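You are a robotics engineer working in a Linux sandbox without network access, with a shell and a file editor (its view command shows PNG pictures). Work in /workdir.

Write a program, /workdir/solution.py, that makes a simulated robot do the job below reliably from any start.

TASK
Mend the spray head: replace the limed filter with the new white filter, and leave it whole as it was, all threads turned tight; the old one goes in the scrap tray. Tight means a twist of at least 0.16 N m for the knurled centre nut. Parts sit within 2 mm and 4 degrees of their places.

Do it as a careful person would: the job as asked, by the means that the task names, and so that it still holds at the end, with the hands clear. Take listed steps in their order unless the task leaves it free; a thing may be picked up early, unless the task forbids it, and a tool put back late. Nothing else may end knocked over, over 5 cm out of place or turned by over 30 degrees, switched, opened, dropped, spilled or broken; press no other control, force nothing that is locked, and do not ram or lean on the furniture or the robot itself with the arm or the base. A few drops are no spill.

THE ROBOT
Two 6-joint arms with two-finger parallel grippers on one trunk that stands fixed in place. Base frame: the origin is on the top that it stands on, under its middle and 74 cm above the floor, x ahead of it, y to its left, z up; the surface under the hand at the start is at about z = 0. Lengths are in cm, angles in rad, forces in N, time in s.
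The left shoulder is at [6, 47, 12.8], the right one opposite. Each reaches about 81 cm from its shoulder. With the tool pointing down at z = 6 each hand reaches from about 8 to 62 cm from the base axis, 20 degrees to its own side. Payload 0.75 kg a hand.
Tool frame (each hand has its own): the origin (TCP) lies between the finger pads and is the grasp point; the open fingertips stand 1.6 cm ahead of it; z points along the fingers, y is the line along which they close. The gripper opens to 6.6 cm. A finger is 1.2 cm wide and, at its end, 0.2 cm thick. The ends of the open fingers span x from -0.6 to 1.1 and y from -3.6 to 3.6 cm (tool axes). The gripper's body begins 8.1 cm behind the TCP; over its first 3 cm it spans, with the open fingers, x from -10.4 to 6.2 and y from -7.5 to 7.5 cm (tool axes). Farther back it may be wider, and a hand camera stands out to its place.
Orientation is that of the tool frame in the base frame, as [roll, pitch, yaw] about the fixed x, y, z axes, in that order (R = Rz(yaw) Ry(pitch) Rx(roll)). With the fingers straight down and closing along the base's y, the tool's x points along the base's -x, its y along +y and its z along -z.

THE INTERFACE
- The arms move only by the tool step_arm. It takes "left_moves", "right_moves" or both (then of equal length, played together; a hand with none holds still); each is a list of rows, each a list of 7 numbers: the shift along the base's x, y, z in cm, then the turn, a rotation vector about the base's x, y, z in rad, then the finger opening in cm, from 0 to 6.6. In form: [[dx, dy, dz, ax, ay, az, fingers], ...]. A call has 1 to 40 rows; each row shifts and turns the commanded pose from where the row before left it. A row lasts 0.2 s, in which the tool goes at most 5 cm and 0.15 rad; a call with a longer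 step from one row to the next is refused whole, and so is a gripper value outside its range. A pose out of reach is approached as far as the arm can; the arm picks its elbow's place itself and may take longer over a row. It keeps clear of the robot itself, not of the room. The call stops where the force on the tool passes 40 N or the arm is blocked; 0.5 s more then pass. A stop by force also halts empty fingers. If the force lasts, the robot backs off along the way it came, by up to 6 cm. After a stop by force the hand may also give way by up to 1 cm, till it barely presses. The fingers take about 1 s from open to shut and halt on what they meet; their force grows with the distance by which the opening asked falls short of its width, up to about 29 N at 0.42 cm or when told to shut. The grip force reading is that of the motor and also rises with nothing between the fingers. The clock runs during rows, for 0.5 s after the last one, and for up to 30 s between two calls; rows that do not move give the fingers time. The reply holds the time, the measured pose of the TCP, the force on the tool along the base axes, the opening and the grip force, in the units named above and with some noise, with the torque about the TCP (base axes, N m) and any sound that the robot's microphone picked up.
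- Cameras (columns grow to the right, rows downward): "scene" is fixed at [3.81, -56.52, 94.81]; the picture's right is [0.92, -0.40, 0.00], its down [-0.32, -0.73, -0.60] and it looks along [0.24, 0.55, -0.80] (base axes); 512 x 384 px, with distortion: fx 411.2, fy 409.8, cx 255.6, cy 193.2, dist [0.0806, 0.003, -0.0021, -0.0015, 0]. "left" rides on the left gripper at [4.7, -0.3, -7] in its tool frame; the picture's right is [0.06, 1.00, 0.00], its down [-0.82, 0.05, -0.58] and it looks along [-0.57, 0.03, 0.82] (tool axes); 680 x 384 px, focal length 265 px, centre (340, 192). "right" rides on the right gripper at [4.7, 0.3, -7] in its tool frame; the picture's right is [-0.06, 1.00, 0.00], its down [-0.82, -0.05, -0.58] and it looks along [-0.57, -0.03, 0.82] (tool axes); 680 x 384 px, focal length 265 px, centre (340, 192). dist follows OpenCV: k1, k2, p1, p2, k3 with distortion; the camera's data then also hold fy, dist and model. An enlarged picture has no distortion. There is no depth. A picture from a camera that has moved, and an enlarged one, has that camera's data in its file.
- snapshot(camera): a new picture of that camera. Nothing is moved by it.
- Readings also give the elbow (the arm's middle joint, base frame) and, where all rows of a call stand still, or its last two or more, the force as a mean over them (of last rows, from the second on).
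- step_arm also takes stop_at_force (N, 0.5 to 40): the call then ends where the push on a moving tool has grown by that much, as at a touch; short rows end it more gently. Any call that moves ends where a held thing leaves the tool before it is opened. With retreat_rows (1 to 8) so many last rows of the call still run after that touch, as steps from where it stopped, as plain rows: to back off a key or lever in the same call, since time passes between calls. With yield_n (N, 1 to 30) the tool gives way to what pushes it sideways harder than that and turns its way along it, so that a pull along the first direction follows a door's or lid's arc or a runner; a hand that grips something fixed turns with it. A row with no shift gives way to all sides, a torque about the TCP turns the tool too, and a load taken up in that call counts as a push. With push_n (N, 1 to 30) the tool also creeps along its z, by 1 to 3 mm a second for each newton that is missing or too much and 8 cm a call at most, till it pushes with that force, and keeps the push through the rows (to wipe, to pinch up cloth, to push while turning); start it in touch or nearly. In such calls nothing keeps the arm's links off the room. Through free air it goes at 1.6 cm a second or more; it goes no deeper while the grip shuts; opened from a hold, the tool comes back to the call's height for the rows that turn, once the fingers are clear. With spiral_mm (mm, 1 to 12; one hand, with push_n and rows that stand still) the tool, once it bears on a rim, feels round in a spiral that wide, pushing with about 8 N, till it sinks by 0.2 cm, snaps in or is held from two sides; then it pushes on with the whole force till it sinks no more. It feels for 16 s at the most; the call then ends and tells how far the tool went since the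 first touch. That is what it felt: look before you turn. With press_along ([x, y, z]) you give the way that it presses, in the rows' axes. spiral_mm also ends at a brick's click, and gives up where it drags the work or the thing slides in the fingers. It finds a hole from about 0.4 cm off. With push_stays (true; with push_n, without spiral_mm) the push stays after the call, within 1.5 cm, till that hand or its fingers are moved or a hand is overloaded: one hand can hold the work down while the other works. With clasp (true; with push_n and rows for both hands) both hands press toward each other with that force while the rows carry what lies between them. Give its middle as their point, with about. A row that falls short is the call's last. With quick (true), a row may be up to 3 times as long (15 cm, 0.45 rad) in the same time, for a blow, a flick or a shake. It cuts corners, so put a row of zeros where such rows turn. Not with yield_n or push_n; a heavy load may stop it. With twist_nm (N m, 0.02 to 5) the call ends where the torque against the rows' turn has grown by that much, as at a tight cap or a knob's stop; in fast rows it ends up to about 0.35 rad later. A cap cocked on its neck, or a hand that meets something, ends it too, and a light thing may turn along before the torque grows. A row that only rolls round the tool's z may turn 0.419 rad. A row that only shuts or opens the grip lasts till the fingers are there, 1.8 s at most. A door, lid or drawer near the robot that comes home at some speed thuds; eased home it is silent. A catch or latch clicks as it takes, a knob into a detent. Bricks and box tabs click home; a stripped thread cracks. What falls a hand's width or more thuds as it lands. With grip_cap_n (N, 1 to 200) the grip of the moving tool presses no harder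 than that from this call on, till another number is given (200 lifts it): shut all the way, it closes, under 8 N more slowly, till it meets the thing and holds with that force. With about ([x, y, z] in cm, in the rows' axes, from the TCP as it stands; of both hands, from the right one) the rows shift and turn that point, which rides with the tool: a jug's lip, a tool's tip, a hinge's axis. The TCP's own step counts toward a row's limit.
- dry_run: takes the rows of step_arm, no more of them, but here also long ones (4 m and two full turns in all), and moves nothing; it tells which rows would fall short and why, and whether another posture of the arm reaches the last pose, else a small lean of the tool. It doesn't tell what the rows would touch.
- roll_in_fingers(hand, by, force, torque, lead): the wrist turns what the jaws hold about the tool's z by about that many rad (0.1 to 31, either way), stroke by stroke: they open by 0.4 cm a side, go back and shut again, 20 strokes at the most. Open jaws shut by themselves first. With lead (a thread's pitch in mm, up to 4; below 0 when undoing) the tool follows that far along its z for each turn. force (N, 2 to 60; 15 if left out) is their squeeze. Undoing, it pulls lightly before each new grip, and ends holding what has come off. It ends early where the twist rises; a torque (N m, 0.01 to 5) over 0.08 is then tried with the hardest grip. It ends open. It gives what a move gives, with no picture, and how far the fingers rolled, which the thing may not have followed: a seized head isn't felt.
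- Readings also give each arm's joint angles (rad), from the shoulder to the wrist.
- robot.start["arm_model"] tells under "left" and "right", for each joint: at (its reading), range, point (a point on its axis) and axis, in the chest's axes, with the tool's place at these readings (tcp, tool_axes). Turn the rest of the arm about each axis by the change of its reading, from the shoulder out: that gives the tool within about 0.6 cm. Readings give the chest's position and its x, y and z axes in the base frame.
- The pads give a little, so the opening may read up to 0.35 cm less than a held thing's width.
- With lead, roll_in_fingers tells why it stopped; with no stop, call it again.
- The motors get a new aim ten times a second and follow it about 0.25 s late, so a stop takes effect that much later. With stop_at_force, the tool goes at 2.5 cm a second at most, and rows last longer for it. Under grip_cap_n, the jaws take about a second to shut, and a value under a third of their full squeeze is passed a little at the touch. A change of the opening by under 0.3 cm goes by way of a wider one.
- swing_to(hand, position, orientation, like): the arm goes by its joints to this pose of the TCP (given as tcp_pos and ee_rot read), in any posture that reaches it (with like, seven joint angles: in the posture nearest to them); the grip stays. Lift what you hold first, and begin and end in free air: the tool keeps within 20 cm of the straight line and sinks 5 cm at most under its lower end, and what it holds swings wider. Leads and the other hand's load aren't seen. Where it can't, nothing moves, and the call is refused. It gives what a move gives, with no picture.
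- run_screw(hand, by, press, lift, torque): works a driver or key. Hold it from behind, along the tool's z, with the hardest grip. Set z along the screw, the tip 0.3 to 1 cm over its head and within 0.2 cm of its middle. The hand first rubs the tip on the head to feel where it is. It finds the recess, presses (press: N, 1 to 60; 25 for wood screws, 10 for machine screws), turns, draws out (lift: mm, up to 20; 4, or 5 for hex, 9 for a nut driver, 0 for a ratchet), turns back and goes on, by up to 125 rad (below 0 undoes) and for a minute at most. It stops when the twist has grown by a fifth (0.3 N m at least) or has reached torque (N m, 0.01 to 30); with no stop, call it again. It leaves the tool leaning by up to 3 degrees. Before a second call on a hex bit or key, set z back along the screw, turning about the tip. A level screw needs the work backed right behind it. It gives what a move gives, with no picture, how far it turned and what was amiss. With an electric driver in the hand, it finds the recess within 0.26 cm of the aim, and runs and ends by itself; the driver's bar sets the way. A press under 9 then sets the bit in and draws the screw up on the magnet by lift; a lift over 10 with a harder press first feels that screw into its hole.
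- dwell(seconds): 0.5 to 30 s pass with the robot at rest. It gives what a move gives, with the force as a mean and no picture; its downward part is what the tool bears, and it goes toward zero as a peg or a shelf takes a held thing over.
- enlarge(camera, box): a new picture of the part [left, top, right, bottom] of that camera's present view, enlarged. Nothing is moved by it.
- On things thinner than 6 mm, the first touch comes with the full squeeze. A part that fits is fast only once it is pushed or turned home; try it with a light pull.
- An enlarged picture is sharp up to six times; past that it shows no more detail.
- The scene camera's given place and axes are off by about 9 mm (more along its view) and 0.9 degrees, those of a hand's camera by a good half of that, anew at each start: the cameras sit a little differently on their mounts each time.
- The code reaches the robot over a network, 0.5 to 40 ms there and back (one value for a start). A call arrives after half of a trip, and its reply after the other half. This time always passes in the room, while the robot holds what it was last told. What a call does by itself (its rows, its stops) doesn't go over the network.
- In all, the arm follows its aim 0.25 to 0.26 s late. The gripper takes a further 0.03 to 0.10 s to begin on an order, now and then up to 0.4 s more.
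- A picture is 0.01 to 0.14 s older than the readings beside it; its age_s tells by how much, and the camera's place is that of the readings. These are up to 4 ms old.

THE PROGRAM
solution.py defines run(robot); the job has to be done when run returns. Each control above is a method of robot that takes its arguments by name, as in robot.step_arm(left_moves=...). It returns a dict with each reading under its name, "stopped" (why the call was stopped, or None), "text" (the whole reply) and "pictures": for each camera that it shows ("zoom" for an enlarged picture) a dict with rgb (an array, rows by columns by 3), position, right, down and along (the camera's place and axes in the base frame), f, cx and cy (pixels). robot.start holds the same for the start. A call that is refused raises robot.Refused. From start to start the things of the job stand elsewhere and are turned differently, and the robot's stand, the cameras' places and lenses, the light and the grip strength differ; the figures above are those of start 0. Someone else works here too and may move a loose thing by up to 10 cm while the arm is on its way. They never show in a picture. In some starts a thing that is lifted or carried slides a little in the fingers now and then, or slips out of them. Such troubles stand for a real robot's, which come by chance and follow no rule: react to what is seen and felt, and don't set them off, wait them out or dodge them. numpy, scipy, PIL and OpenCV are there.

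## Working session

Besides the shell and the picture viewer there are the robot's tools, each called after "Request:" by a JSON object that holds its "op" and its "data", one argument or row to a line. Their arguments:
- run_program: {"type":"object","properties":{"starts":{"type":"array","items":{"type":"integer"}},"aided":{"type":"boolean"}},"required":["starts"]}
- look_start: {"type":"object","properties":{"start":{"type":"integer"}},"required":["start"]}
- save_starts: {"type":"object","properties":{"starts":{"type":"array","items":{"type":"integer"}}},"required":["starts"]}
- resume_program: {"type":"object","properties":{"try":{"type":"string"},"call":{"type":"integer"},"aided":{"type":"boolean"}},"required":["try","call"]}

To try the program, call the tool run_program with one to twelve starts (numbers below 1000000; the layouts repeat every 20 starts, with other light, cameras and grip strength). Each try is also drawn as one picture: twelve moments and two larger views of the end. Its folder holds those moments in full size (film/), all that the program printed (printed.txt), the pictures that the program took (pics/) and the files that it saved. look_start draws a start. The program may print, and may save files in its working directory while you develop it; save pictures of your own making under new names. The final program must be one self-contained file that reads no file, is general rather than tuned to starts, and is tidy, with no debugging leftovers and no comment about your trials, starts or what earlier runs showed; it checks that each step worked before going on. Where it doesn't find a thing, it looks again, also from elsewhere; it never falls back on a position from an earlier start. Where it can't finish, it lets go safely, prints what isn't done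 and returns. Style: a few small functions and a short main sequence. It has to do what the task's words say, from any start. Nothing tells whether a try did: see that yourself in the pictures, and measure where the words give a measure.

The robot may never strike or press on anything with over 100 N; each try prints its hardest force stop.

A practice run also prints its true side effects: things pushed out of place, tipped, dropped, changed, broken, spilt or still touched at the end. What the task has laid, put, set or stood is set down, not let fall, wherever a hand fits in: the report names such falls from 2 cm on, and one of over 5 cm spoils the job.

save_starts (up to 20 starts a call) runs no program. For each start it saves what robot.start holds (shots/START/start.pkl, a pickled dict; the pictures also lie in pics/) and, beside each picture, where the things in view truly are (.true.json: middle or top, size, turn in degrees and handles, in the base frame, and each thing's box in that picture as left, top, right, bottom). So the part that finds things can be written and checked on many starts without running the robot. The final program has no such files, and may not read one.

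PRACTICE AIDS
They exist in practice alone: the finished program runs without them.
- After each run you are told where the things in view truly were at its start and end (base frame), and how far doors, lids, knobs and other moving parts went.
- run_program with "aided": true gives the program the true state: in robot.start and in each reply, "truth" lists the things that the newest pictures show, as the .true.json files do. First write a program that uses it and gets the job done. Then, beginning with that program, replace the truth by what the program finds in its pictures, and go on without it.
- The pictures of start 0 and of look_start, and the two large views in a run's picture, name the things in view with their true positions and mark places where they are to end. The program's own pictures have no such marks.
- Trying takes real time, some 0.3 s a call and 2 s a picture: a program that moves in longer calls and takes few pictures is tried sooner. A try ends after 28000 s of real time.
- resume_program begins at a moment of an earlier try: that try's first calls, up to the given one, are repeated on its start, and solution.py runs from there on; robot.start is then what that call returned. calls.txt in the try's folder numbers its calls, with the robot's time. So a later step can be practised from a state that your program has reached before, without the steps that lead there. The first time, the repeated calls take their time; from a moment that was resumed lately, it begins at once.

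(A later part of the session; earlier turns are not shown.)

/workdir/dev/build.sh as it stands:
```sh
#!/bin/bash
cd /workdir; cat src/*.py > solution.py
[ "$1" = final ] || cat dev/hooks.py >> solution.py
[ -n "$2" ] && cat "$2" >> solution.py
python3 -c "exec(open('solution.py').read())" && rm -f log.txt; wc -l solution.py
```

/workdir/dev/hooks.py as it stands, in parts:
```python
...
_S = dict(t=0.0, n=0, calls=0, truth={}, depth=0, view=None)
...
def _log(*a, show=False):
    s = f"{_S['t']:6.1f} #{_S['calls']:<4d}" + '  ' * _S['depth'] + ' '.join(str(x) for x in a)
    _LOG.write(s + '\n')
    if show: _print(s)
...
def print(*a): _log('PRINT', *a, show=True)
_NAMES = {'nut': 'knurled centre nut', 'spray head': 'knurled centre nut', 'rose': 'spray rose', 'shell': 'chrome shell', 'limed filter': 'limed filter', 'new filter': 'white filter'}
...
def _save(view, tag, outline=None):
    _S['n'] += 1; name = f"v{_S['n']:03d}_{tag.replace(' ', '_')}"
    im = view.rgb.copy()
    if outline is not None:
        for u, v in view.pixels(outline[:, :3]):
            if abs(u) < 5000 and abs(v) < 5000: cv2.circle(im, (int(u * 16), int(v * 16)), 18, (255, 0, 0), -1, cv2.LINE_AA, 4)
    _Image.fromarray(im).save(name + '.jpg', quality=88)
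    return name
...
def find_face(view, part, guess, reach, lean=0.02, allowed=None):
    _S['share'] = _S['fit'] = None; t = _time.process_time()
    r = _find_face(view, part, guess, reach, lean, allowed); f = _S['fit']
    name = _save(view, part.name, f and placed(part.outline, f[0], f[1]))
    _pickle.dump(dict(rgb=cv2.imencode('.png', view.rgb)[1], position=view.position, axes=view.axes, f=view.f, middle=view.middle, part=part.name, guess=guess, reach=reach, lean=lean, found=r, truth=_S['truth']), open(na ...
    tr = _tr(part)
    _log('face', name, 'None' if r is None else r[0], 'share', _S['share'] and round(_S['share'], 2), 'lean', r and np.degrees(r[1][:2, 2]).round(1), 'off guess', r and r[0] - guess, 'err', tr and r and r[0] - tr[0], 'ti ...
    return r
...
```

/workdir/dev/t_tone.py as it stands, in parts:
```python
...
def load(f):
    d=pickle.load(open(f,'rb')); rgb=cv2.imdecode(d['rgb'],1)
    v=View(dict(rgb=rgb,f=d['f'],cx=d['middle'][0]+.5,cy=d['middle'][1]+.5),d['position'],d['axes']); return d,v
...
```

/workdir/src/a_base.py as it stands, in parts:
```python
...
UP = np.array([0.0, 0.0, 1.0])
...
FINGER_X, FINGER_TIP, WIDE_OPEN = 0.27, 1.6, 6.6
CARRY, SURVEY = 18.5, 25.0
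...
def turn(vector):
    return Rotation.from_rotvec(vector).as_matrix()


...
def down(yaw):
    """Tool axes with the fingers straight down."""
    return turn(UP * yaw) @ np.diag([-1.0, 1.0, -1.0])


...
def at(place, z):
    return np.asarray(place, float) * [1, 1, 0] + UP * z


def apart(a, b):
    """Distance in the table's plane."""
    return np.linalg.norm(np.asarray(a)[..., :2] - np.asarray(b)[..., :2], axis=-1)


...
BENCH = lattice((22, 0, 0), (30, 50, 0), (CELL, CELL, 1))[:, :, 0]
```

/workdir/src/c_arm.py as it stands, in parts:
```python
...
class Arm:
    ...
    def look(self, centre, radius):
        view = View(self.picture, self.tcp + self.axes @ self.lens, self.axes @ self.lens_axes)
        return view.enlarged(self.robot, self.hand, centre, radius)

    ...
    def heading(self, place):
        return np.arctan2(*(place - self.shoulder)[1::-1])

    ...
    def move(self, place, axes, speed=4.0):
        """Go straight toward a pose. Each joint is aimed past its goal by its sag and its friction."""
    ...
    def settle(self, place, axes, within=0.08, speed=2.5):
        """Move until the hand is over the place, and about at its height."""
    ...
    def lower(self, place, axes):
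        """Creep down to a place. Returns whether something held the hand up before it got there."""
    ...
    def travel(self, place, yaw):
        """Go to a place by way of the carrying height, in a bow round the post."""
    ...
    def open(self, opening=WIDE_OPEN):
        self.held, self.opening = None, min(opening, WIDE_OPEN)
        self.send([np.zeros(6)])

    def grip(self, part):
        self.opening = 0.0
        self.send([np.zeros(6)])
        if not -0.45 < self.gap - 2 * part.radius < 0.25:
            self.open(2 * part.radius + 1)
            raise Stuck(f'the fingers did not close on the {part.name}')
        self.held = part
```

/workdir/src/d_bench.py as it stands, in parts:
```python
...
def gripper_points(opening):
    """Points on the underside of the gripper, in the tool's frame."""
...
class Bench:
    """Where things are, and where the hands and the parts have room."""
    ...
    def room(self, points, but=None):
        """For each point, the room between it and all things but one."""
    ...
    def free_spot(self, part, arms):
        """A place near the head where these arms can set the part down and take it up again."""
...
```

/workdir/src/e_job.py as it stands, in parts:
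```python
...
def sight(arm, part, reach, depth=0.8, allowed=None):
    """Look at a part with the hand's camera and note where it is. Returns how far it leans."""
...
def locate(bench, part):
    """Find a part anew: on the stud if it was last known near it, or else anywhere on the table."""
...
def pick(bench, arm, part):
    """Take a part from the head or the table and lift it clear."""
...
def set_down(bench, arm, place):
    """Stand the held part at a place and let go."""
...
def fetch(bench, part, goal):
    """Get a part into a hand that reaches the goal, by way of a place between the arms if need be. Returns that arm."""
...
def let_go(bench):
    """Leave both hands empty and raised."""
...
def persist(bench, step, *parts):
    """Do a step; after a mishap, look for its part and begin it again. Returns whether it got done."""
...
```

Request:
{"op": "run_program", "data": {
  "starts": [10,60,63,65,67,68,71,72,73,74],
  "aided": true
}}

```text
start 10: the program ran to its end; ended at 484 s after 399 calls; force stops 0; side effects: none; picture: runs/027_start10/film.png
truly, at the start (base frame, cm): white filter middle [32.9, 21.6, 1.3], turned -18.0 degrees; chrome shell middle [20.8, 14.0, 9.3], turned -90.0 degrees; spray rose middle [20.8, 14.0, 11.1], turned -90.0 degrees; knurled centre nut middle [20.8, 14.0, 12.5], turned -90.0 degrees; scrap tray top [20.9, -7.1, 0.4], turned -82.0 degrees; leaflet middle [50.0, 21.9, 13.3], turned -90.0 degrees
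truly, at the end (base frame, cm): white filter middle [20.8, 14.0, 9.1], turned 28.0 degrees; chrome shell middle [20.8, 14.0, 9.3], turned -90.0 degrees; spray rose middle [20.8, 13.9, 11.1], turned -91.0 degrees; knurled centre nut middle [20.8, 14.0, 12.5], turned -84.0 degrees; limed filter middle [20.6, -7.2, 1.7], turned -67.0 degrees; scrap tray top [20.9, -7.1, 0.4], turned -82.0 degrees; leaflet middle [50.0, 21.9, 13.3], turned -90.0 degrees; descaler carton middle [51.8, 71.0, 3.0], turned -85.0 degrees
 358.6 #309 PRINT Trouble: the nut is not where it was.
 483.8 #399 PRINT The spray head is mended.
 483.8 #399 END cpu 49

start 60: the program ran to its end; ended at 490 s after 398 calls; force stops 0; side effects: none; picture: runs/027_start60/film.png
truly, at the start (base frame, cm): white filter middle [30.4, 3.5, 1.3], turned -171.0 degrees; chrome shell middle [30.8, 19.0, 9.3], turned -90.0 degrees; spray rose middle [30.8, 19.0, 11.1], turned -90.0 degrees; knurled centre nut middle [30.8, 19.0, 12.5], turned -90.0 degrees; scrap tray middle [21.0, -8.6, 1.5], turned -115.0 degrees; leaflet middle [59.9, 22.5, 13.3], turned -83.0 degrees
truly, at the end (base frame, cm): white filter middle [30.9, 19.0, 9.1], turned -171.0 degrees; chrome shell middle [30.9, 19.0, 9.3], turned -91.0 degrees; spray rose middle [30.8, 19.1, 11.1], turned -92.0 degrees; knurled centre nut middle [30.8, 19.0, 12.5], turned -5.0 degrees; limed filter middle [21.0, -8.7, 1.7], turned -84.0 degrees; scrap tray top [21.0, -8.6, 0.4], turned -115.0 degrees; leaflet middle [59.9, 22.5, 13.3], turned -83.0 degrees
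 490.0 #398 PRINT The spray head is mended.
 490.0 #398 END cpu 44

start 63: the program ran to its end; ended at 481 s after 370 calls; force stops 0; side effects: none; picture: runs/027_start63/film.png
truly, at the start (base frame, cm): white filter middle [11.1, 3.9, 1.3], turned -155.0 degrees; chrome shell middle [20.8, 4.0, 9.3], turned -90.0 degrees; spray rose middle [20.8, 4.0, 11.1], turned -90.0 degrees; knurled centre nut middle [20.8, 4.0, 12.5], turned -90.0 degrees; scrap tray top [21.1, -19.4, 0.4], turned 19.0 degrees; leaflet middle [41.6, 3.9, 13.3], turned -90.0 degrees; scrap tray middle [21.1, -19.4, 1.5], turned 19.0 degrees
truly, at the end (base frame, cm): chrome shell middle [20.9, 4.0, 9.3], turned -90.0 degrees; spray rose middle [20.7, 4.0, 11.1], turned -91.0 degrees; knurled centre nut middle [20.8, 4.0, 12.5], turned -18.0 degrees; limed filter middle [21.0, -19.6, 1.7], turned -90.0 degrees; scrap tray top [21.1, -19.4, 0.4], turned 19.0 degrees; descaler carton middle [51.8, 61.0, 3.0], turned -85.0 degrees; scrap tray middle [21.1, -19.4, 1.5], turned 19.0 degrees
 480.9 #370 PRINT The spray head is mended.
 480.9 #370 END cpu 45

start 65: the program ran to its end; ended at 533 s after 431 calls; force stops 0; side effects: none; picture: runs/027_start65/film.png
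truly, at the start (base frame, cm): white filter middle [23.0, -16.5, 1.3], turned 166.0 degrees; chrome shell middle [20.8, 4.0, 9.3], turned -90.0 degrees; spray rose middle [20.8, 4.0, 11.1], turned -90.0 degrees; knurled centre nut middle [20.8, 4.0, 12.5], turned -90.0 degrees; scrap tray top [18.1, -28.8, 0.4], turned -88.0 degrees; leaflet middle [44.1, -8.4, 13.3], turned -98.0 degrees; descaler carton middle [51.8, 61.0, 3.0], turned -85.0 degrees; scrap tray middle [18.1, -28.8, 1.5], turned -88.0 degrees
truly, at the end (base frame, cm): chrome shell middle [20.8, 4.1, 9.3], turned -91.0 degrees; spray rose middle [20.8, 4.1, 11.1], turned -92.0 degrees; knurled centre nut middle [20.8, 4.0, 12.5], turned -21.0 degrees; limed filter middle [18.3, -29.0, 1.7], turned -61.0 degrees; scrap tray top [18.1, -28.8, 0.4], turned -88.0 degrees; scrap tray middle [18.1, -28.8, 1.5], turned -88.0 degrees; descaler carton middle [51.8, 61.0, 3.0], turned -85.0 degrees
 225.5 #168 PRINT Trouble: the limed filter is not where it was.
 532.5 #431 PRINT The spray head is mended.
 532.5 #431 END cpu 52

start 67: the program ran to its end; ended at 526 s after 447 calls; force stops 0; side effects: none; picture: runs/027_start67/film.png
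truly, at the start (base frame, cm): white filter middle [3.3, -12.5, 1.3], turned -73.0 degrees; chrome shell middle [15.8, 14.0, 9.3], turned -90.0 degrees; spray rose middle [15.8, 14.0, 11.1], turned -90.0 degrees; knurled centre nut middle [15.8, 14.0, 12.5], turned -90.0 degrees; scrap tray top [19.4, -17.0, 0.4], turned -86.0 degrees; leaflet middle [38.7, 15.3, 13.3], turned -107.0 degrees; scrap tray middle [19.4, -17.0, 1.5], turned -86.0 degrees
truly, at the end (base frame, cm): white filter middle [15.8, 14.0, 9.1], turned 11.0 degrees; chrome shell middle [15.8, 13.9, 9.3], turned -81.0 degrees; spray rose middle [11.7, -10.4, 0.7], turned -35.0 degrees; knurled centre nut middle [20.5, 27.2, 0.7], turned -66.0 degrees; limed filter middle [18.9, -16.8, 1.7], turned -74.0 degrees; scrap tray top [19.5, -17.0, 0.4], turned -86.0 degrees; leaflet middle [38.7, 15.3, 13.3], turned -107.0 degrees; descaler carton middle [46.8, 71.0, 3.0], turned -85.0 degrees; scrap tray middle [19.5, -17.0, 1.5], turned -86.0 degrees
 223.6 #165 PRINT Trouble: the limed filter is not where it was.
 432.0 #352     STOPPED stopped in row 6 (left hand): the held thing left the tool; the commanded pose is now the measured one
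 432.0 #352     SOUND heard: thud
 432.0 #352 PRINT Trouble: the rose is not in the fingers.
 448.3 #369 PRINT Trouble: the fingers did not close on the rose.
 464.5 #386 PRINT Trouble: the fingers did not close on the rose.
 482.0 #404 PRINT Trouble: the fingers did not close on the rose.
 500.1 #422 PRINT Trouble: the fingers did not close on the rose.
 517.1 #439 PRINT Trouble: the fingers did not close on the rose.
 525.9 #447 PRINT Not done: fit the rose; do the nut up tight; see that the limed filter is still in the tray.
 525.9 #447 END cpu 54

start 68: the program ran to its end; ended at 502 s after 382 calls; force stops 0; side effects: none; picture: runs/027_start68/film.png
truly, at the start (base frame, cm): white filter middle [33.8, 17.1, 1.3], turned -125.0 degrees; chrome shell middle [30.8, 4.0, 9.3], turned -90.0 degrees; spray rose middle [30.8, 4.0, 11.1], turned -90.0 degrees; knurled centre nut middle [30.8, 4.0, 12.5], turned -90.0 degrees; scrap tray top [26.9, -19.3, 0.4], turned -112.0 degrees; scrap tray middle [26.9, -19.3, 1.5], turned -112.0 degrees; leaflet middle [53.7, 3.1, 13.3], turned -95.0 degrees
truly, at the end (base frame, cm): white filter middle [30.8, 4.0, 9.1], turned -56.0 degrees; chrome shell middle [30.8, 3.9, 9.3], turned -91.0 degrees; spray rose middle [30.8, 4.1, 11.1], turned -92.0 degrees; knurled centre nut middle [30.8, 4.0, 12.5], turned -11.0 degrees; limed filter middle [27.3, -19.2, 1.7], turned -90.0 degrees; scrap tray top [26.9, -19.3, 0.4], turned -112.0 degrees; scrap tray middle [26.9, -19.3, 1.5], turned -112.0 degrees
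 501.5 #382 PRINT The spray head is mended.
 501.5 #382 END cpu 43

start 71: the program ran to its end; ended at 497 s after 387 calls; force stops 0; side effects: none; picture: runs/027_start71/film.png
truly, at the start (base frame, cm): white filter middle [13.2, 17.2, 1.3], turned 15.0 degrees; chrome shell middle [20.8, 9.0, 9.3], turned -90.0 degrees; spray rose middle [20.8, 9.0, 11.1], turned -90.0 degrees; knurled centre nut middle [20.8, 9.0, 12.5], turned -90.0 degrees; scrap tray top [23.4, -20.5, 0.4], turned -51.0 degrees; leaflet middle [40.9, 20.9, 13.3], turned -86.0 degrees; scrap tray middle [23.4, -20.5, 1.5], turned -51.0 degrees
truly, at the end (base frame, cm): chrome shell middle [20.8, 9.0, 9.3], turned -96.0 degrees; spray rose middle [20.9, 9.0, 11.1], turned -91.0 degrees; knurled centre nut middle [20.8, 9.0, 12.5], turned -8.0 degrees; limed filter middle [23.5, -20.6, 1.7], turned -112.0 degrees; scrap tray top [23.4, -20.5, 0.4], turned -51.0 degrees; leaflet middle [40.9, 20.9, 13.3], turned -86.0 degrees; scrap tray middle [23.4, -20.5, 1.5], turned -51.0 degrees; descaler carton middle [51.8, 66.0, 3.0], turned -85.0 degrees
 215.9 #161 PRINT Trouble: the limed filter is not where it was.
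 496.6 #387 PRINT The spray head is mended.
 496.6 #387 END cpu 47

start 72: the program ran to its end; ended at 1006 s after 754 calls; force stops 0; side effects: none; picture: runs/027_start72/film.png
truly, at the start (base frame, cm): white filter middle [24.2, -5.1, 1.3], turned -24.0 degrees; chrome shell middle [20.8, 9.0, 9.3], turned -90.0 degrees; spray rose middle [20.8, 9.0, 11.1], turned -90.0 degrees; knurled centre nut middle [20.8, 9.0, 12.5], turned -90.0 degrees; scrap tray top [12.9, -13.7, 0.4], turned -111.0 degrees; leaflet middle [48.5, 12.0, 13.3], turned -80.0 degrees; scrap tray middle [12.9, -13.7, 1.5], turned -111.0 degrees
truly, at the end (base frame, cm): chrome shell middle [20.7, 9.0, 9.3], turned -81.0 degrees; spray rose middle [20.7, 9.0, 11.1], turned -96.0 degrees; knurled centre nut middle [20.8, 9.0, 12.5], turned 143.0 degrees; limed filter middle [12.9, -13.4, 1.7], turned -5.0 degrees; scrap tray top [12.9, -13.7, 0.4], turned -111.0 degrees; descaler carton middle [51.8, 66.0, 3.0], turned -85.0 degrees; leaflet middle [48.5, 12.0, 13.3], turned -80.0 degrees; scrap tray middle [12.9, -13.7, 1.5], turned -111.0 degrees
 106.3 #64        SOUND heard: thud
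 106.3 #64  PRINT Trouble: the nut is not in the fingers.
 186.6 #140 PRINT Trouble: the limed filter is not in the fingers.
 450.4 #370 PRINT Trouble: the fingers did not close on the nut.
 583.3 #461 PRINT Trouble: the nut does not get tight.
 753.4 #576 PRINT Trouble: the nut does not get tight.
 819.7 #632 PRINT Trouble: the fingers did not close on the nut.
 928.2 #693 PRINT Trouble: the nut does not get tight.
 994.9 #747     STOPPED stopped in row 14 (left hand): the held thing left the tool; the commanded pose is now the measured one
 994.9 #747 PRINT Trouble: the nut is not in the fingers.
1006.1 #754 PRINT Not done: do the nut up tight; see that the limed filter is still in the tray.
1006.1 #754 END cpu 74

start 73: the program ran to its end; ended at 506 s after 409 calls; force stops 0; side effects: none; picture: runs/027_start73/film.png
truly, at the start (base frame, cm): white filter middle [25.3, -7.4, 1.3], turned 170.0 degrees; chrome shell middle [30.8, 9.0, 9.3], turned -90.0 degrees; spray rose middle [30.8, 9.0, 11.1], turned -90.0 degrees; knurled centre nut middle [30.8, 9.0, 12.5], turned -90.0 degrees; scrap tray top [39.2, -11.4, 0.4], turned -16.0 degrees; scrap tray middle [39.2, -11.4, 1.5], turned -16.0 degrees; leaflet middle [60.3, 7.4, 13.3], turned -88.0 degrees
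truly, at the end (base frame, cm): chrome shell middle [30.9, 9.0, 9.3], turned -91.0 degrees; spray rose middle [30.8, 9.0, 11.1], turned -91.0 degrees; knurled centre nut middle [30.8, 9.0, 12.5], turned -9.0 degrees; limed filter middle [40.6, -11.4, 1.7], turned -90.0 degrees; scrap tray top [39.2, -11.4, 0.4], turned -16.0 degrees
 506.5 #409 PRINT The spray head is mended.
 506.5 #409 END cpu 48

start 74: the program ran to its end; ended at 466 s after 366 calls; force stops 0; side effects: none; picture: runs/027_start74/film.png
truly, at the start (base frame, cm): white filter middle [15.4, 9.0, 1.3], turned 172.0 degrees; chrome shell middle [20.8, 19.0, 9.3], turned -90.0 degrees; spray rose middle [20.8, 19.0, 11.1], turned -90.0 degrees; knurled centre nut middle [20.8, 19.0, 12.5], turned -90.0 degrees; scrap tray top [21.1, -12.6, 0.4], turned 96.0 degrees; leaflet middle [47.9, 12.2, 13.3], turned -91.0 degrees
truly, at the end (base frame, cm): chrome shell middle [20.8, 19.0, 9.3], turned -91.0 degrees; spray rose middle [20.8, 19.1, 11.1], turned -92.0 degrees; knurled centre nut middle [20.8, 19.0, 12.5], turned -9.0 degrees; limed filter middle [22.3, -12.5, 1.7], turned -90.0 degrees; scrap tray top [21.1, -12.6, 0.4], turned 96.0 degrees; scrap tray middle [21.1, -12.6, 1.5], turned 96.0 degrees; leaflet middle [47.9, 12.2, 13.3], turned -91.0 degrees; descaler carton middle [51.8, 76.0, 3.0], turned -85.0 degrees
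 465.6 #366 PRINT The spray head is mended.
 465.6 #366 END cpu 45
```

```bash
cd /workdir && awk '$1>=420 && $1<=449' runs/027_start67/log.txt | cut -c1-210; echo; grep -E "TRUTH|PRINT" runs/027_start72/log.txt | cut -c1-150
```

```text
 421.0 #343     move left [26.7  32.78  4.49] 2.5  err [ 0.21 -0.06  0.48] rot [-0.1 -0.2  0.1] Fz 2.8 gap 6.51
 421.0 #344     face v061_rose [26.47 32.71  1.34] share 1.0 lean [0.4 0.5] off guess [ 0.01  0.03 -0.16] err [-0.03 -0.29 -0.06] tilt 0 cpu 0.4
 422.2 #345     move left [26.71 32.81  3.34] 2.5  err [-0.15  0.12 -0.03] rot [0.2 0.2 0.3] Fz 2.5 gap 6.51
 422.9 #346     move left [26.71 32.81  3.34] 2.5  err [-0.06  0.04 -0.15] rot [ 0.1  0.2 -0.2] Fz 0.6 gap 6.51
 424.1 #347       move left [26.71 32.81  2.63] 0.4  err [ 0.06  0.03 -0.01] rot [-0.2 -0.2  0.3] Fz 1.8 gap 6.51
 425.0 #348       move left [26.71 32.81  2.24] 0.4  err [ 0.01  0.02 -0.08] rot [0.1 0.1 0. ] Fz 2.6 gap 6.51
 425.0 #348     lower left [26.71 32.81  2.24] -> False tcp [26.72 32.83  2.16] tilt [-0.1  0.1] Fz 2.6 Tz 0.01 gap 6.51 q6 0.97
 426.5 #349     grip left rose -> None tcp [26.74 32.81  2.14] tilt [-0.1  0. ] Fz 11.4 Tz 0.07 gap 5.37 q6 0.96
 426.5 #349     way_out rose [0. 0. 0.]
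 427.8 #350     move left [26.74 32.81  4.14] 0.7  err [-0.09  0.   -0.41] rot [ 0.5  0.6 -0.1] Fz -4.5 gap 5.37
 429.6 #351     move left [26.74 32.81 18.5 ] 2.5  err [-0.14  0.2  -0.28] rot [ 0.1  0.3 -0.3] Fz -3.7 gap 5.37
 432.0 #352     STOPPED stopped in row 6 (left hand): the held thing left the tool; the commanded pose is now the measured one
 432.0 #352     SOUND heard: thud
 432.0 #352     ! move the rose is not in the fingers
 432.0 #352   ! fit the rose is not in the fingers
 432.0 #352 PRINT Trouble: the rose is not in the fingers.
 432.0 #352 > let_go
 432.9 #353   open left 0.5 -> None tcp [15.62 13.42 18.77] tilt [-0.2  0.1] Fz 0.9 Tz -0.02 gap 0.59 q6 1.25
 434.4 #355   open right 4.76 -> None tcp [ 27.59 -47.39  27.26] tilt [ 0.5 -0.1] Fz -0.2 Tz 0.02 gap 4.81 q6 -0.01
 435.1 #356 > locate rose
 436.4 #357   move left [15.61 13.42 18.5 ]  err [ 0.06 -0.05 -0.05] rot [-0.   0.1 -0. ] Fz 3.0 gap 6.59
 437.2 #358   move left [15.68 13.39 18.5 ]  err [-0.01 -0.01 -0.07] rot [ 0.   0.1 -0.1] Fz 2.0 gap 6.59
 437.2 #359   TRUTH spray rose [26.5, 33.0, 0.7] -> [11.7, -10.4, 0.7] tilt 0 yaw -35.0
 437.2 #359   face v062_rose [15.65 13.33 10.73] share 0.85 lean [ 0.6 -0. ] off guess [-0.03 -0.06 -2.27] err [ 3.95 23.73  9.33] tilt 0 cpu 0.5
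 437.2 #359 > fit rose
 437.2 #359   > pick left rose
 437.2 #359       best_yaw left rose [15.65 13.33 11.63] 6.6 (0.0, 0.5902257966854911)
 437.2 #359     plan_grip left rose (0.0, 6.6, 2.3)
 438.5 #360     move left [15.65 13.33 18.5 ]  err [ 0.04  0.01 -0.09] rot [ 0.   0.1 -0.1] Fz -3.4 gap 6.59
 438.5 #360       best_yaw left rose [15.65 13.33 11.63] 6.6 (0.0, 0.5902257966854911)
 438.5 #360     plan_grip left rose (0.0, 6.6, 2.3)
 439.6 #361     move left [15.92 13.33 13.73] 2.5  err [0.2  0.08 0.34] rot [-0.3  0.   0.2] Fz 2.7 gap 6.59
 439.6 #362     face v063_rose [15.69 13.37 10.51] share 0.83 lean [-2.3  1.2] off guess [ 0.04  0.03 -0.22] err [ 3.99 23.77  9.11] tilt 0 cpu 0.6
 441.0 #363     move left [15.96 13.37 13.8 ] 2.5  err [ 0.17  0.04 -0.13] rot [-0.1  0.1  0.1] Fz 2.0 gap 6.59
 442.0 #364     move left [15.96 13.37 13.8 ] 2.5  err [-0.12  0.05 -0.22] rot [ 0.4  0.  -0. ] Fz -1.1 gap 6.59
 442.7 #365     move left [15.96 13.37 13.8 ] 2.5  err [-0.02  0.03 -0.16] rot [ 0.4 -0.1 -0. ] Fz -3.2 gap 6.59
 444.5 #366       move left [15.96 13.37 13.09] 0.4  err [ 0.06 -0.12  0.22] rot [-0.3  0.1 -0. ] Fz 2.7 gap 6.59
 445.4 #367       move left [15.96 13.37 12.76] 0.4  err [ 0.    0.05 -0.05] rot [-0.2  0.1  0. ] Fz 2.6 gap 6.59
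 445.4 #367     lower left [15.96 13.37 12.7 ] -> False tcp [15.97 13.42 12.71] tilt [-0.1 -0.2] Fz 2.6 Tz 0.0 gap 6.59 q6 1.25
 448.3 #369       open left 6.36 -> None tcp [15.95 13.43 12.49] tilt [-0.1  0.1] Fz 2.3 Tz -0.03 gap 6.38 q6 1.25
 448.3 #369       ! grip the fingers did not close on the rose
 448.3 #369     ! pick the fingers did not close on the rose
 448.3 #369   ! fit the fingers did not close on the rose
 448.3 #369 PRINT Trouble: the fingers did not close on the rose.
 448.3 #369 > let_go

 104.2 #63        TRUTH knurled centre nut [20.8, 9.0, 12.6] -> [20.1, 22.3, 16.9] tilt 0 yaw -64.0
 106.3 #64  PRINT Trouble: the nut is not in the fingers.
 113.3 #72    TRUTH knurled centre nut [20.1, 22.3, 16.9] -> [15.8, 25.0, 0.7] tilt 180 yaw -146.0
 129.4 #87        TRUTH spray rose [20.8, 9.0, 11.1] -> [27.1, 22.5, 16.9] tilt 0 yaw -90.0
 143.2 #99      TRUTH spray rose [27.1, 22.5, 16.9] -> [27.5, 22.5, 0.7] tilt 0 yaw -90.0
 160.6 #116       TRUTH chrome shell [20.8, 9.1, 9.3] -> [9.7, 16.4, 17.1] tilt 0 yaw -89.0
 173.9 #128     TRUTH chrome shell [9.7, 16.4, 17.1] -> [9.9, 16.8, 1.5] tilt 0 yaw -90.0
 186.6 #140 PRINT Trouble: the limed filter is not in the fingers.
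 211.9 #163       TRUTH limed filter [20.8, 9.0, 9.1] -> [29.0, -0.4, 17.6] tilt 1 yaw -11.0
 229.3 #175     TRUTH limed filter [29.0, -0.4, 17.6] -> [29.4, -0.3, 1.3] tilt 0 yaw -11.0
 262.7 #202   TRUTH limed filter [29.4, -0.3, 1.3] -> [12.7, -14.7, 17.5] tilt 0 yaw -5.0
 263.5 #204       TRUTH limed filter [12.7, -14.7, 17.5] -> [12.4, -13.7, 17.5] tilt 0 yaw -5.0
 275.4 #214   TRUTH limed filter [12.4, -13.7, 17.5] -> [12.9, -13.4, 1.7] tilt 0 yaw -5.0
 298.4 #234       TRUTH white filter [24.2, -5.1, 1.3] -> [20.4, 9.1, 17.8] tilt 0 yaw -52.0
 316.6 #255       TRUTH white filter [20.4, 9.1, 17.8] -> [20.9, 9.0, 9.1] tilt 0 yaw -51.0
 338.0 #276       TRUTH chrome shell [9.9, 16.8, 1.5] -> [20.3, 8.9, 17.1] tilt 0 yaw -81.0
 350.8 #290       TRUTH chrome shell [20.3, 8.9, 17.1] -> [20.7, 9.0, 9.8] tilt 0 yaw -81.0
 391.6 #314       TRUTH spray rose [27.5, 22.5, 0.7] -> [19.9, 9.5, 17.2] tilt 0 yaw -91.0
 401.8 #326       TRUTH spray rose [19.9, 9.5, 17.2] -> [20.8, 9.0, 11.1] tilt 0 yaw -91.0
 427.9 #351       TRUTH knurled centre nut [15.8, 25.0, 0.7] -> [20.5, 9.3, 17.5] tilt 179 yaw -53.0
 438.1 #363       TRUTH knurled centre nut [20.5, 9.3, 17.5] -> [20.8, 9.0, 12.9] tilt 179 yaw -53.0
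 450.4 #370 PRINT Trouble: the fingers did not close on the nut.
 583.3 #461 PRINT Trouble: the nut does not get tight.
 594.8 #467       TRUTH knurled centre nut [20.7, 9.0, 12.5] -> [20.2, 22.6, 17.0] tilt 179 yaw -123.0
 629.5 #501       TRUTH knurled centre nut [20.2, 22.6, 17.0] -> [20.5, 8.9, 17.2] tilt 179 yaw -44.0
 640.3 #514       TRUTH knurled centre nut [20.5, 8.9, 17.2] -> [20.8, 9.0, 12.9] tilt 179 yaw -44.0
 753.4 #576 PRINT Trouble: the nut does not get tight.
 765.0 #582       TRUTH knurled centre nut [20.8, 9.0, 12.9] -> [19.9, 22.4, 16.8] tilt 179 yaw -127.0
 777.4 #594   TRUTH knurled centre nut [19.9, 22.4, 16.8] -> [20.0, 22.7, 0.7] tilt 180 yaw -127.0
 796.3 #612       TRUTH knurled centre nut [20.0, 22.7, 0.7] -> [20.4, 8.7, 17.4] tilt 180 yaw -34.0
 807.7 #625       TRUTH knurled centre nut [20.4, 8.7, 17.4] -> [20.7, 9.0, 12.9] tilt 179 yaw -35.0
 819.7 #632 PRINT Trouble: the fingers did not close on the nut.
 928.2 #693 PRINT Trouble: the nut does not get tight.
 940.1 #699       TRUTH knurled centre nut [20.8, 9.0, 12.5] -> [20.3, 22.4, 16.9] tilt 179 yaw -116.0
 953.5 #711   TRUTH knurled centre nut [20.3, 22.4, 16.9] -> [20.0, 22.9, 0.7] tilt 180 yaw -116.0
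 974.0 #731       TRUTH knurled centre nut [20.0, 22.9, 0.7] -> [20.7, 8.6, 17.3] tilt 179 yaw -22.0
 981.1 #740       TRUTH knurled centre nut [20.7, 8.6, 17.3] -> [20.8, 9.1, 12.9] tilt 180 yaw -23.0
 994.9 #747 PRINT Trouble: the nut is not in the fingers.
1006.1 #754 PRINT Not done: do the nut up tight; see that the limed filter is still in the tray.
```

```bash
cd /workdir && grep -E "face v[0-9]+_nut" runs/027_start72/log.txt | cut -c1-200 | head -14; ls runs/027_start72/*nut.jpg | head -14; ls runs/027_start71/*nut.jpg
```

```text
  42.3 #31      face v014_nut [-0.23  0.02  0.99] share 0.94 lean [-0.8  0.7] off guess [-0.5   0.02  0.24] err [-21.03  -8.98 -12.31] tilt 0 cpu 0.5
 104.2 #63        face v015_nut [-0.04  0.01  0.77] share 0.97 lean [-0.9 -0.6] off guess [-0.31  0.01  0.02] err [-20.14 -22.29 -16.83] tilt 0 cpu 0.5
 113.3 #72    face v016_nut [14.88 24.42  1.4 ] share 0.58 lean [ 0.1 -0.1] off guess [-7.12 24.42  0.  ] err [-0.92 -0.58  0.  ] tilt 180 cpu 1.4
 115.7 #74    face v017_nut [14.7  24.39  1.69] share 0.99 lean [1.4 0.9] off guess [-0.18 -0.03  0.29] err [-1.1  -0.61  0.29] tilt 180 cpu 0.7
 408.7 #333     face v060_nut [14.67 24.4   1.92] share 0.93 lean [0.6 1.4] off guess [-0.04  0.    0.23] err [-1.13 -0.6   0.52] tilt 180 cpu 0.8
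 411.7 #336     face v061_nut [14.73 24.4   1.72] share 0.89 lean [0.7 0.3] off guess [ 0.07  0.01 -0.2 ] err [-1.07 -0.6   0.32] tilt 180 cpu 0.8
 414.4 #339     face v062_nut [14.76 24.41  1.52] share 0.97 lean [-0.4 -1. ] off guess [ 0.03  0.01 -0.2 ] err [-1.04 -0.59  0.12] tilt 180 cpu 0.6
 427.9 #351       face v063_nut [-0.07  0.02  0.68] share 0.99 lean [1.5 0.5] off guess [-0.34  0.02 -0.07] err [-20.57  -9.28 -17.52] tilt 179 cpu 0.3
 438.1 #363       face v064_nut [-0.06  0.02  0.68] share 0.93 lean [1.5 0.5] off guess [-0.33  0.02 -0.07] err [-20.86  -8.98 -12.92] tilt 179 cpu 0.5
 459.3 #379   face v065_nut [19.44  8.41 13.57] share 0.74 lean [ 0.2 -1.4] off guess [-0.09  0.01 -0.83] err [-1.26 -0.59  0.37] tilt 180 cpu 0.7
 594.8 #467       face v066_nut [-0.22 -0.    0.81] share 0.97 lean [-1.3  1. ] off guess [-0.49 -0.    0.06] err [-20.42 -22.6  -16.89] tilt 179 cpu 0.7
 607.6 #479   face v067_nut [19.08 22.27  1.4 ] share 0.68 lean [-0.4 -0.1] off guess [-2.92 22.27  0.  ] err [ -1.12  -0.33 -16.3 ] tilt 179 cpu 1.5
 609.8 #481   face v068_nut [18.91 22.24  2.09] share 0.86 lean [0.9 0.7] off guess [-0.17 -0.03  0.69] err [ -1.29  -0.36 -15.61] tilt 179 cpu 0.6
 611.2 #483     face v069_nut [18.91 22.24  2.16] share 0.88 lean [1.7 0.8] off guess [-0.   -0.    0.07] err [ -1.29  -0.36 -15.54] tilt 179 cpu 0.6
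runs/027_start72/v014_nut.jpg
runs/027_start72/v015_nut.jpg
runs/027_start72/v016_nut.jpg
runs/027_start72/v017_nut.jpg
runs/027_start72/v060_nut.jpg
runs/027_start72/v061_nut.jpg
runs/027_start72/v062_nut.jpg
runs/027_start72/v063_nut.jpg
runs/027_start72/v064_nut.jpg
runs/027_start72/v065_nut.jpg
runs/027_start72/v066_nut.jpg
runs/027_start72/v067_nut.jpg
runs/027_start72/v068_nut.jpg
runs/027_start72/v069_nut.jpg
runs/027_start71/v014_nut.jpg
runs/027_start71/v015_nut.jpg
runs/027_start71/v061_nut.jpg
runs/027_start71/v062_nut.jpg
runs/027_start71/v063_nut.jpg
runs/027_start71/v064_nut.jpg
runs/027_start71/v065_nut.jpg
runs/027_start71/v066_nut.jpg
```

```bash
cd /workdir && python3 - <<'E'
import pickle,cv2,numpy as np
from PIL import Image
fs=['71/v015','71/v061','71/v062','71/v063','72/v015','72/v017','72/v061','72/v062','72/v063','72/v064','72/v065','71/v066']
ims=[]
for f in fs:
    d=pickle.load(open(f'runs/027_start{f}_nut.pkl','rb')); im=cv2.imdecode(d['rgb'],1)
    c=(d['found'][0]-d['position'])@d['axes']; u=c[:2]/c[2]*d['f']+d['middle']; s=d['f']/c[2]*2.3
    ims.append(cv2.resize(cv2.getRectSubPix(im,(int(2*s),int(2*s)),(float(u[0]),float(u[1]+s*.2))),(320,320),interpolation=cv2.INTER_CUBIC))
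Image.fromarray(np.vstack([np.hstack(ims[i:i+4]) for i in (0,4,8)])).save('pics/m.png')
E
```

```text
(no output)
```

View /workdir/pics/m.png

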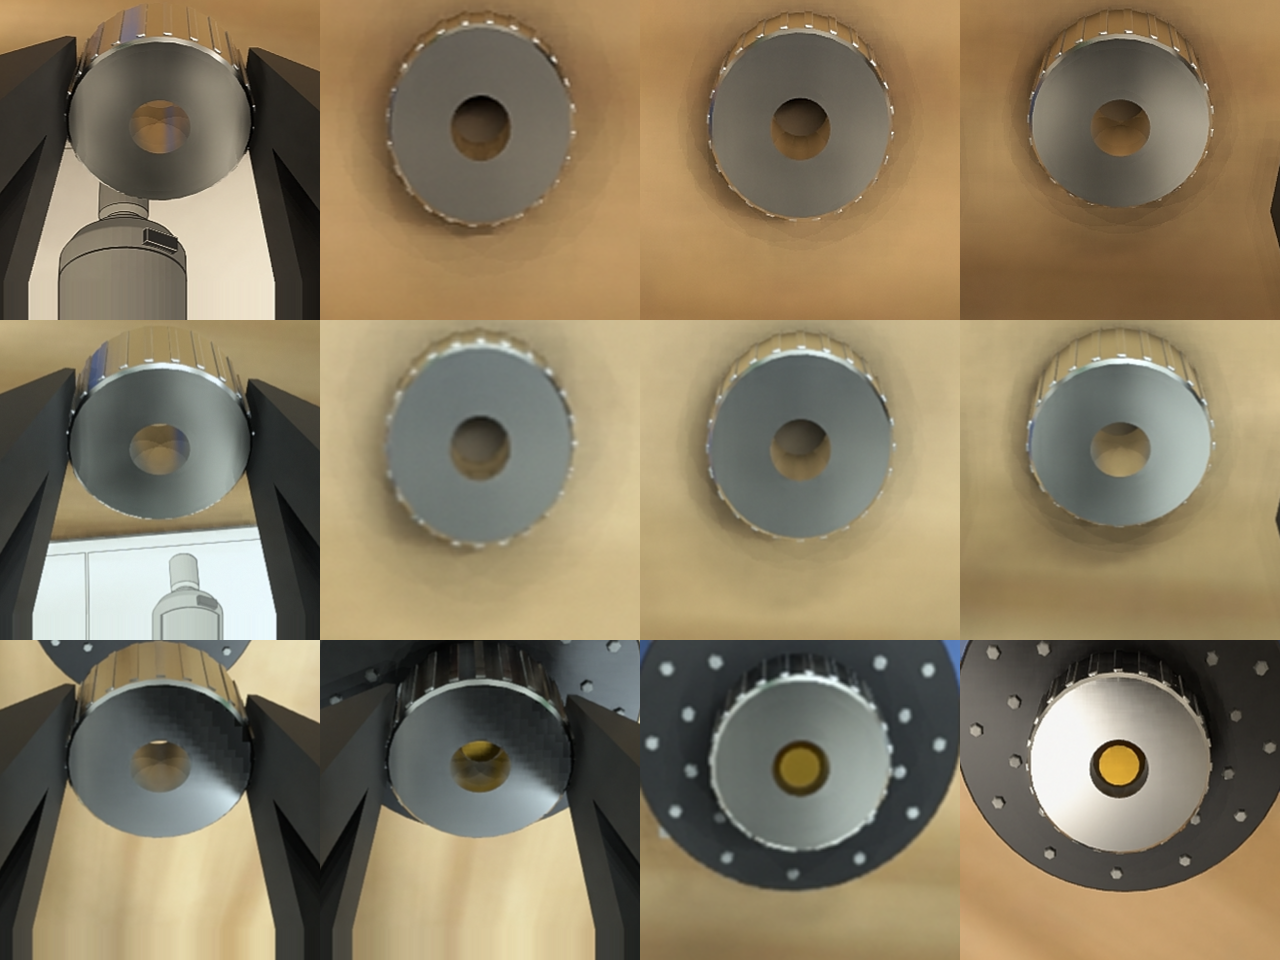

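```bash
cd /workdir && python3 - <<'E'
import pickle,numpy as np
s=pickle.load(open('shots/0/start.pkl','rb'))
print(np.round(s['arm_model']['left']['range'],2).tolist())
E
cat > dev/x_tip.py <<'E'

PINCH = np.array([FINGER_X, 0, 1.1])
def tilted(yaw, tilt): return down(yaw) @ turn([0, tilt, 0])
def turning_spot(bench, arm, part):
    spots = BENCH[::4, ::4].reshape(-1, 3)
    spots = spots[(apart(spots, arm.shoulder) < 45) & (apart(spots, arm.shoulder) > 25) & (spots[:, 0] > 8)]
    best = []
    for swing in (0, -0.8, 0.8, -1.6, 1.6):
        for spot in spots:
            yaw = arm.heading(spot) + swing
            pts = np.vstack([(gripper_points(WIDE_OPEN) - PINCH) @ tilted(yaw, t).T for t in (0.58, 0, -0.87)])
            best.append((min(bench.room(spot + UP + pts, part).min(), 4) - 0.5 * abs(swing), spot, yaw))
    return max(best, key=lambda b: b[0])
def quarter_turn(arm, part, centre, yaw):
    first, last = tilted(yaw, 0.58), tilted(yaw, -0.87)
    arm.opening = min(2 * part.radius + 1.4, WIDE_OPEN)
    arm.move(centre + UP * 10 - first @ PINCH, first)
    arm.settle(centre + UP * 3 - first @ PINCH, first, 0.15)
    _log('seen tilted', find_face(arm.look(centre, 4), part, part.top, (1, 1, 0.8)), part.top)
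    arm.lower(centre - first @ PINCH, first)
    arm.grip(part)
    arm.move(centre + UP * 4 - first @ PINCH, first, 1)
    arm.move(centre + UP * 4 - last @ PINCH, last)
    arm.settle(centre + UP * 3 - last @ PINCH, last, 0.2)
    arm.lower(at(centre, 0) - last @ PINCH, last)
    _save(arm.look(centre, 4), 'placed')
    arm.open(2 * part.radius + 1)
    arm.move(arm.tcp + UP * 4, last, 1)
    arm.move(at(centre, CARRY), down(yaw))
def shots(bench, arm, part, centre, yaw):
    for z, y, r in ((25, 0, 100), (18.5, 0, 7), (18.5, yaw, 7), (11, yaw, 5), (11, yaw + 1.5, 5)):
        arm.move(at(centre, z), down(y))
        v = arm.look(centre, r); n = _save(v, 'lying_' + part.name)
        _pickle.dump(dict(rgb=cv2.imencode('.png', v.rgb)[1], position=v.position, axes=v.axes, f=v.f, middle=v.middle, part=part.name, guess=centre, truth=_S['truth']), open(n + '.pkl', 'wb'))
    arm.move(at(centre, CARRY), down(yaw))
def _run(robot):
    bench = Bench(robot)
    for step in ((survey,), (undo, bench.nut), (set_aside, bench.rose), (set_aside, bench.shell), (scrap, bench.old)): persist(bench, *step)
    for part in (bench.nut, bench.new, bench.shell, bench.rose):
        try:
            arm = fetch(bench, part, bench.head)
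            score, spot, yaw = turning_spot(bench, arm, part)
            print(part.name, score, spot, yaw)
            set_down(bench, arm, spot)
            arm.travel(spot, yaw)
            sight(arm, part, 2)
            centre = at(part.foot, max(part.height / 2, 0.95))
            quarter_turn(arm, part, centre, yaw)
            shots(bench, arm, part, centre, yaw)
            print(_S['truth'].get(_NAMES[part.name]))
            quarter_turn(arm, part, at(centre, part.radius), yaw)
            shots(bench, arm, part, centre, yaw)
            print(_S['truth'].get(_NAMES[part.name]))
            locate(bench, part)
            pick(bench, arm, part)
            set_down(bench, arm, bench.free_spot(part, [arm]))
        except (Stuck, robot.Refused) as e:
            print('trouble', e); let_go(bench)
E
dev/build.sh dev dev/x_tip.py
```

```text
[[-3.05, 3.05], [-1.82, 1.22], [0.0, 0.0], [0.03, 3.11], [-3.05, 3.05], [-1.83, 2.2], [-3.05, 3.05]]
1227 solution.py
```

Request:
{"op": "run_program", "data": {
  "starts": [60,74],
  "aided": true
}}

```text
start 60: the program ran to its end; ended at 727 s after 575 calls; force stops 0; side effects: none; picture: runs/028_start60/film.png
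truly, at the start (base frame, cm): white filter middle [30.4, 3.5, 1.3], turned -171.0 degrees; chrome shell middle [30.8, 19.0, 9.3], turned -90.0 degrees; spray rose middle [30.8, 19.0, 11.1], turned -90.0 degrees; knurled centre nut middle [30.8, 19.0, 12.5], turned -90.0 degrees; scrap tray middle [21.0, -8.6, 1.5], turned -115.0 degrees; leaflet middle [59.9, 22.5, 13.3], turned -83.0 degrees
truly, at the end (base frame, cm): white filter middle [31.3, 58.2, 1.3], turned -171.0 degrees; chrome shell middle [40.2, 7.1, 1.5], turned -168.0 degrees; spray rose middle [33.1, 36.9, 0.7], turned -96.0 degrees; knurled centre nut middle [17.3, 19.0, 0.7], turned 89.0 degrees; leaflet middle [59.9, 22.5, 13.3], turned -83.0 degrees
 275.1 #214 PRINT nut 4.0 [10. 18.  0.] -1.4334385494929625
 343.5 #261 PRINT {'name': 'knurled centre nut', 'centre': [10.1, 17.4, 1.4], 'size': [2.7, 2.7, 1.4], 'yaw': -172.0, 'tilt': 90, 'foot_top_z': [-0.3, 3.1]}
 383.9 #296 PRINT {'name': 'knurled centre nut', 'centre': [10.1, 17.5, 0.7], 'size': [2.7, 2.7, 1.4], 'yaw': 113.0, 'tilt': 180, 'foot_top_z': [0.0, 1.4]}
 434.4 #341 PRINT new filter 3.6 [32. 50.  0.] -0.685546610120491
 471.8 #364 PRINT trouble the fingers did not close on the new filter
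 495.7 #386 PRINT shell 2.5170548852601797 [10. 22.  0.] -0.6118135996667471
 559.1 #431 PRINT {'name': 'chrome shell', 'centre': [10.2, 22.1, 2.7], 'size': [5.4, 5.4, 3.0], 'yaw': -124.0, 'tilt': 89, 'foot_top_z': [-1.2, 6.5]}
 599.0 #467 PRINT {'name': 'chrome shell', 'centre': [10.2, 21.6, 1.5], 'size': [5.4, 5.4, 3.0], 'yaw': -169.0, 'tilt': 180, 'foot_top_z': [0.0, 3.0]}
 650.3 #513 PRINT rose 4.0 [30. 38.  0.] -0.35899886614995746
 709.9 #558 PRINT {'name': 'spray rose', 'centre': [33.1, 36.9, 0.7], 'size': [5.5, 5.5, 1.4], 'yaw': -96.0, 'tilt': 0, 'foot_top_z': [0.0, 1.4]}
 721.1 #569 PRINT trouble the fingers did not close on the rose
 727.1 #575 END cpu 99

start 74: the program ran to its end; ended at 678 s after 555 calls; force stops 0; side effects: none; picture: runs/028_start74/film.png
truly, at the start (base frame, cm): white filter middle [15.4, 9.0, 1.3], turned 172.0 degrees; chrome shell middle [20.8, 19.0, 9.3], turned -90.0 degrees; spray rose middle [20.8, 19.0, 11.1], turned -90.0 degrees; knurled centre nut middle [20.8, 19.0, 12.5], turned -90.0 degrees; scrap tray top [21.1, -12.6, 0.4], turned 96.0 degrees; leaflet middle [47.9, 12.2, 13.3], turned -91.0 degrees
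truly, at the end (base frame, cm): 
 264.7 #208 PRINT nut 4.0 [32. 44.  0.] -0.11567975944981346
 327.2 #254 PRINT {'name': 'knurled centre nut', 'centre': [32.2, 43.8, 1.4], 'size': [2.7, 2.7, 1.4], 'yaw': -97.0, 'tilt': 90, 'foot_top_z': [-0.3, 3.0]}
 364.3 #289 PRINT {'name': 'knurled centre nut', 'centre': [32.4, 44.0, 0.7], 'size': [2.7, 2.7, 1.4], 'yaw': -111.0, 'tilt': 180, 'foot_top_z': [0.0, 1.4]}
 419.3 #336 PRINT new filter 4.0 [32. 44.  0.] -0.11567975944981346
 482.4 #383 PRINT {'name': 'white filter', 'centre': [32.3, 44.1, 1.7], 'size': [3.3, 3.3, 2.5], 'yaw': -97.0, 'tilt': 90, 'foot_top_z': [-0.5, 3.8]}
 523.1 #422 PRINT {'name': 'white filter', 'centre': [32.6, 44.0, 1.4], 'size': [3.3, 3.3, 2.5], 'yaw': -116.0, 'tilt': 174, 'foot_top_z': [-0.1, 2.9]}
 570.7 #467 PRINT shell 4.0 [46. 48.  0.] 0.024501222578516762
 629.5 #511 PRINT {'name': 'chrome shell', 'centre': [31.0, 31.1, 1.5], 'size': [5.4, 5.4, 3.0], 'yaw': -90.0, 'tilt': 0, 'foot_top_z': [0.0, 3.0]}
 642.7 #522 PRINT trouble the fingers did not close on the shell
 671.4 #549 PRINT trouble the fingers met something on their way to the rose
 677.6 #555 END cpu 87
```

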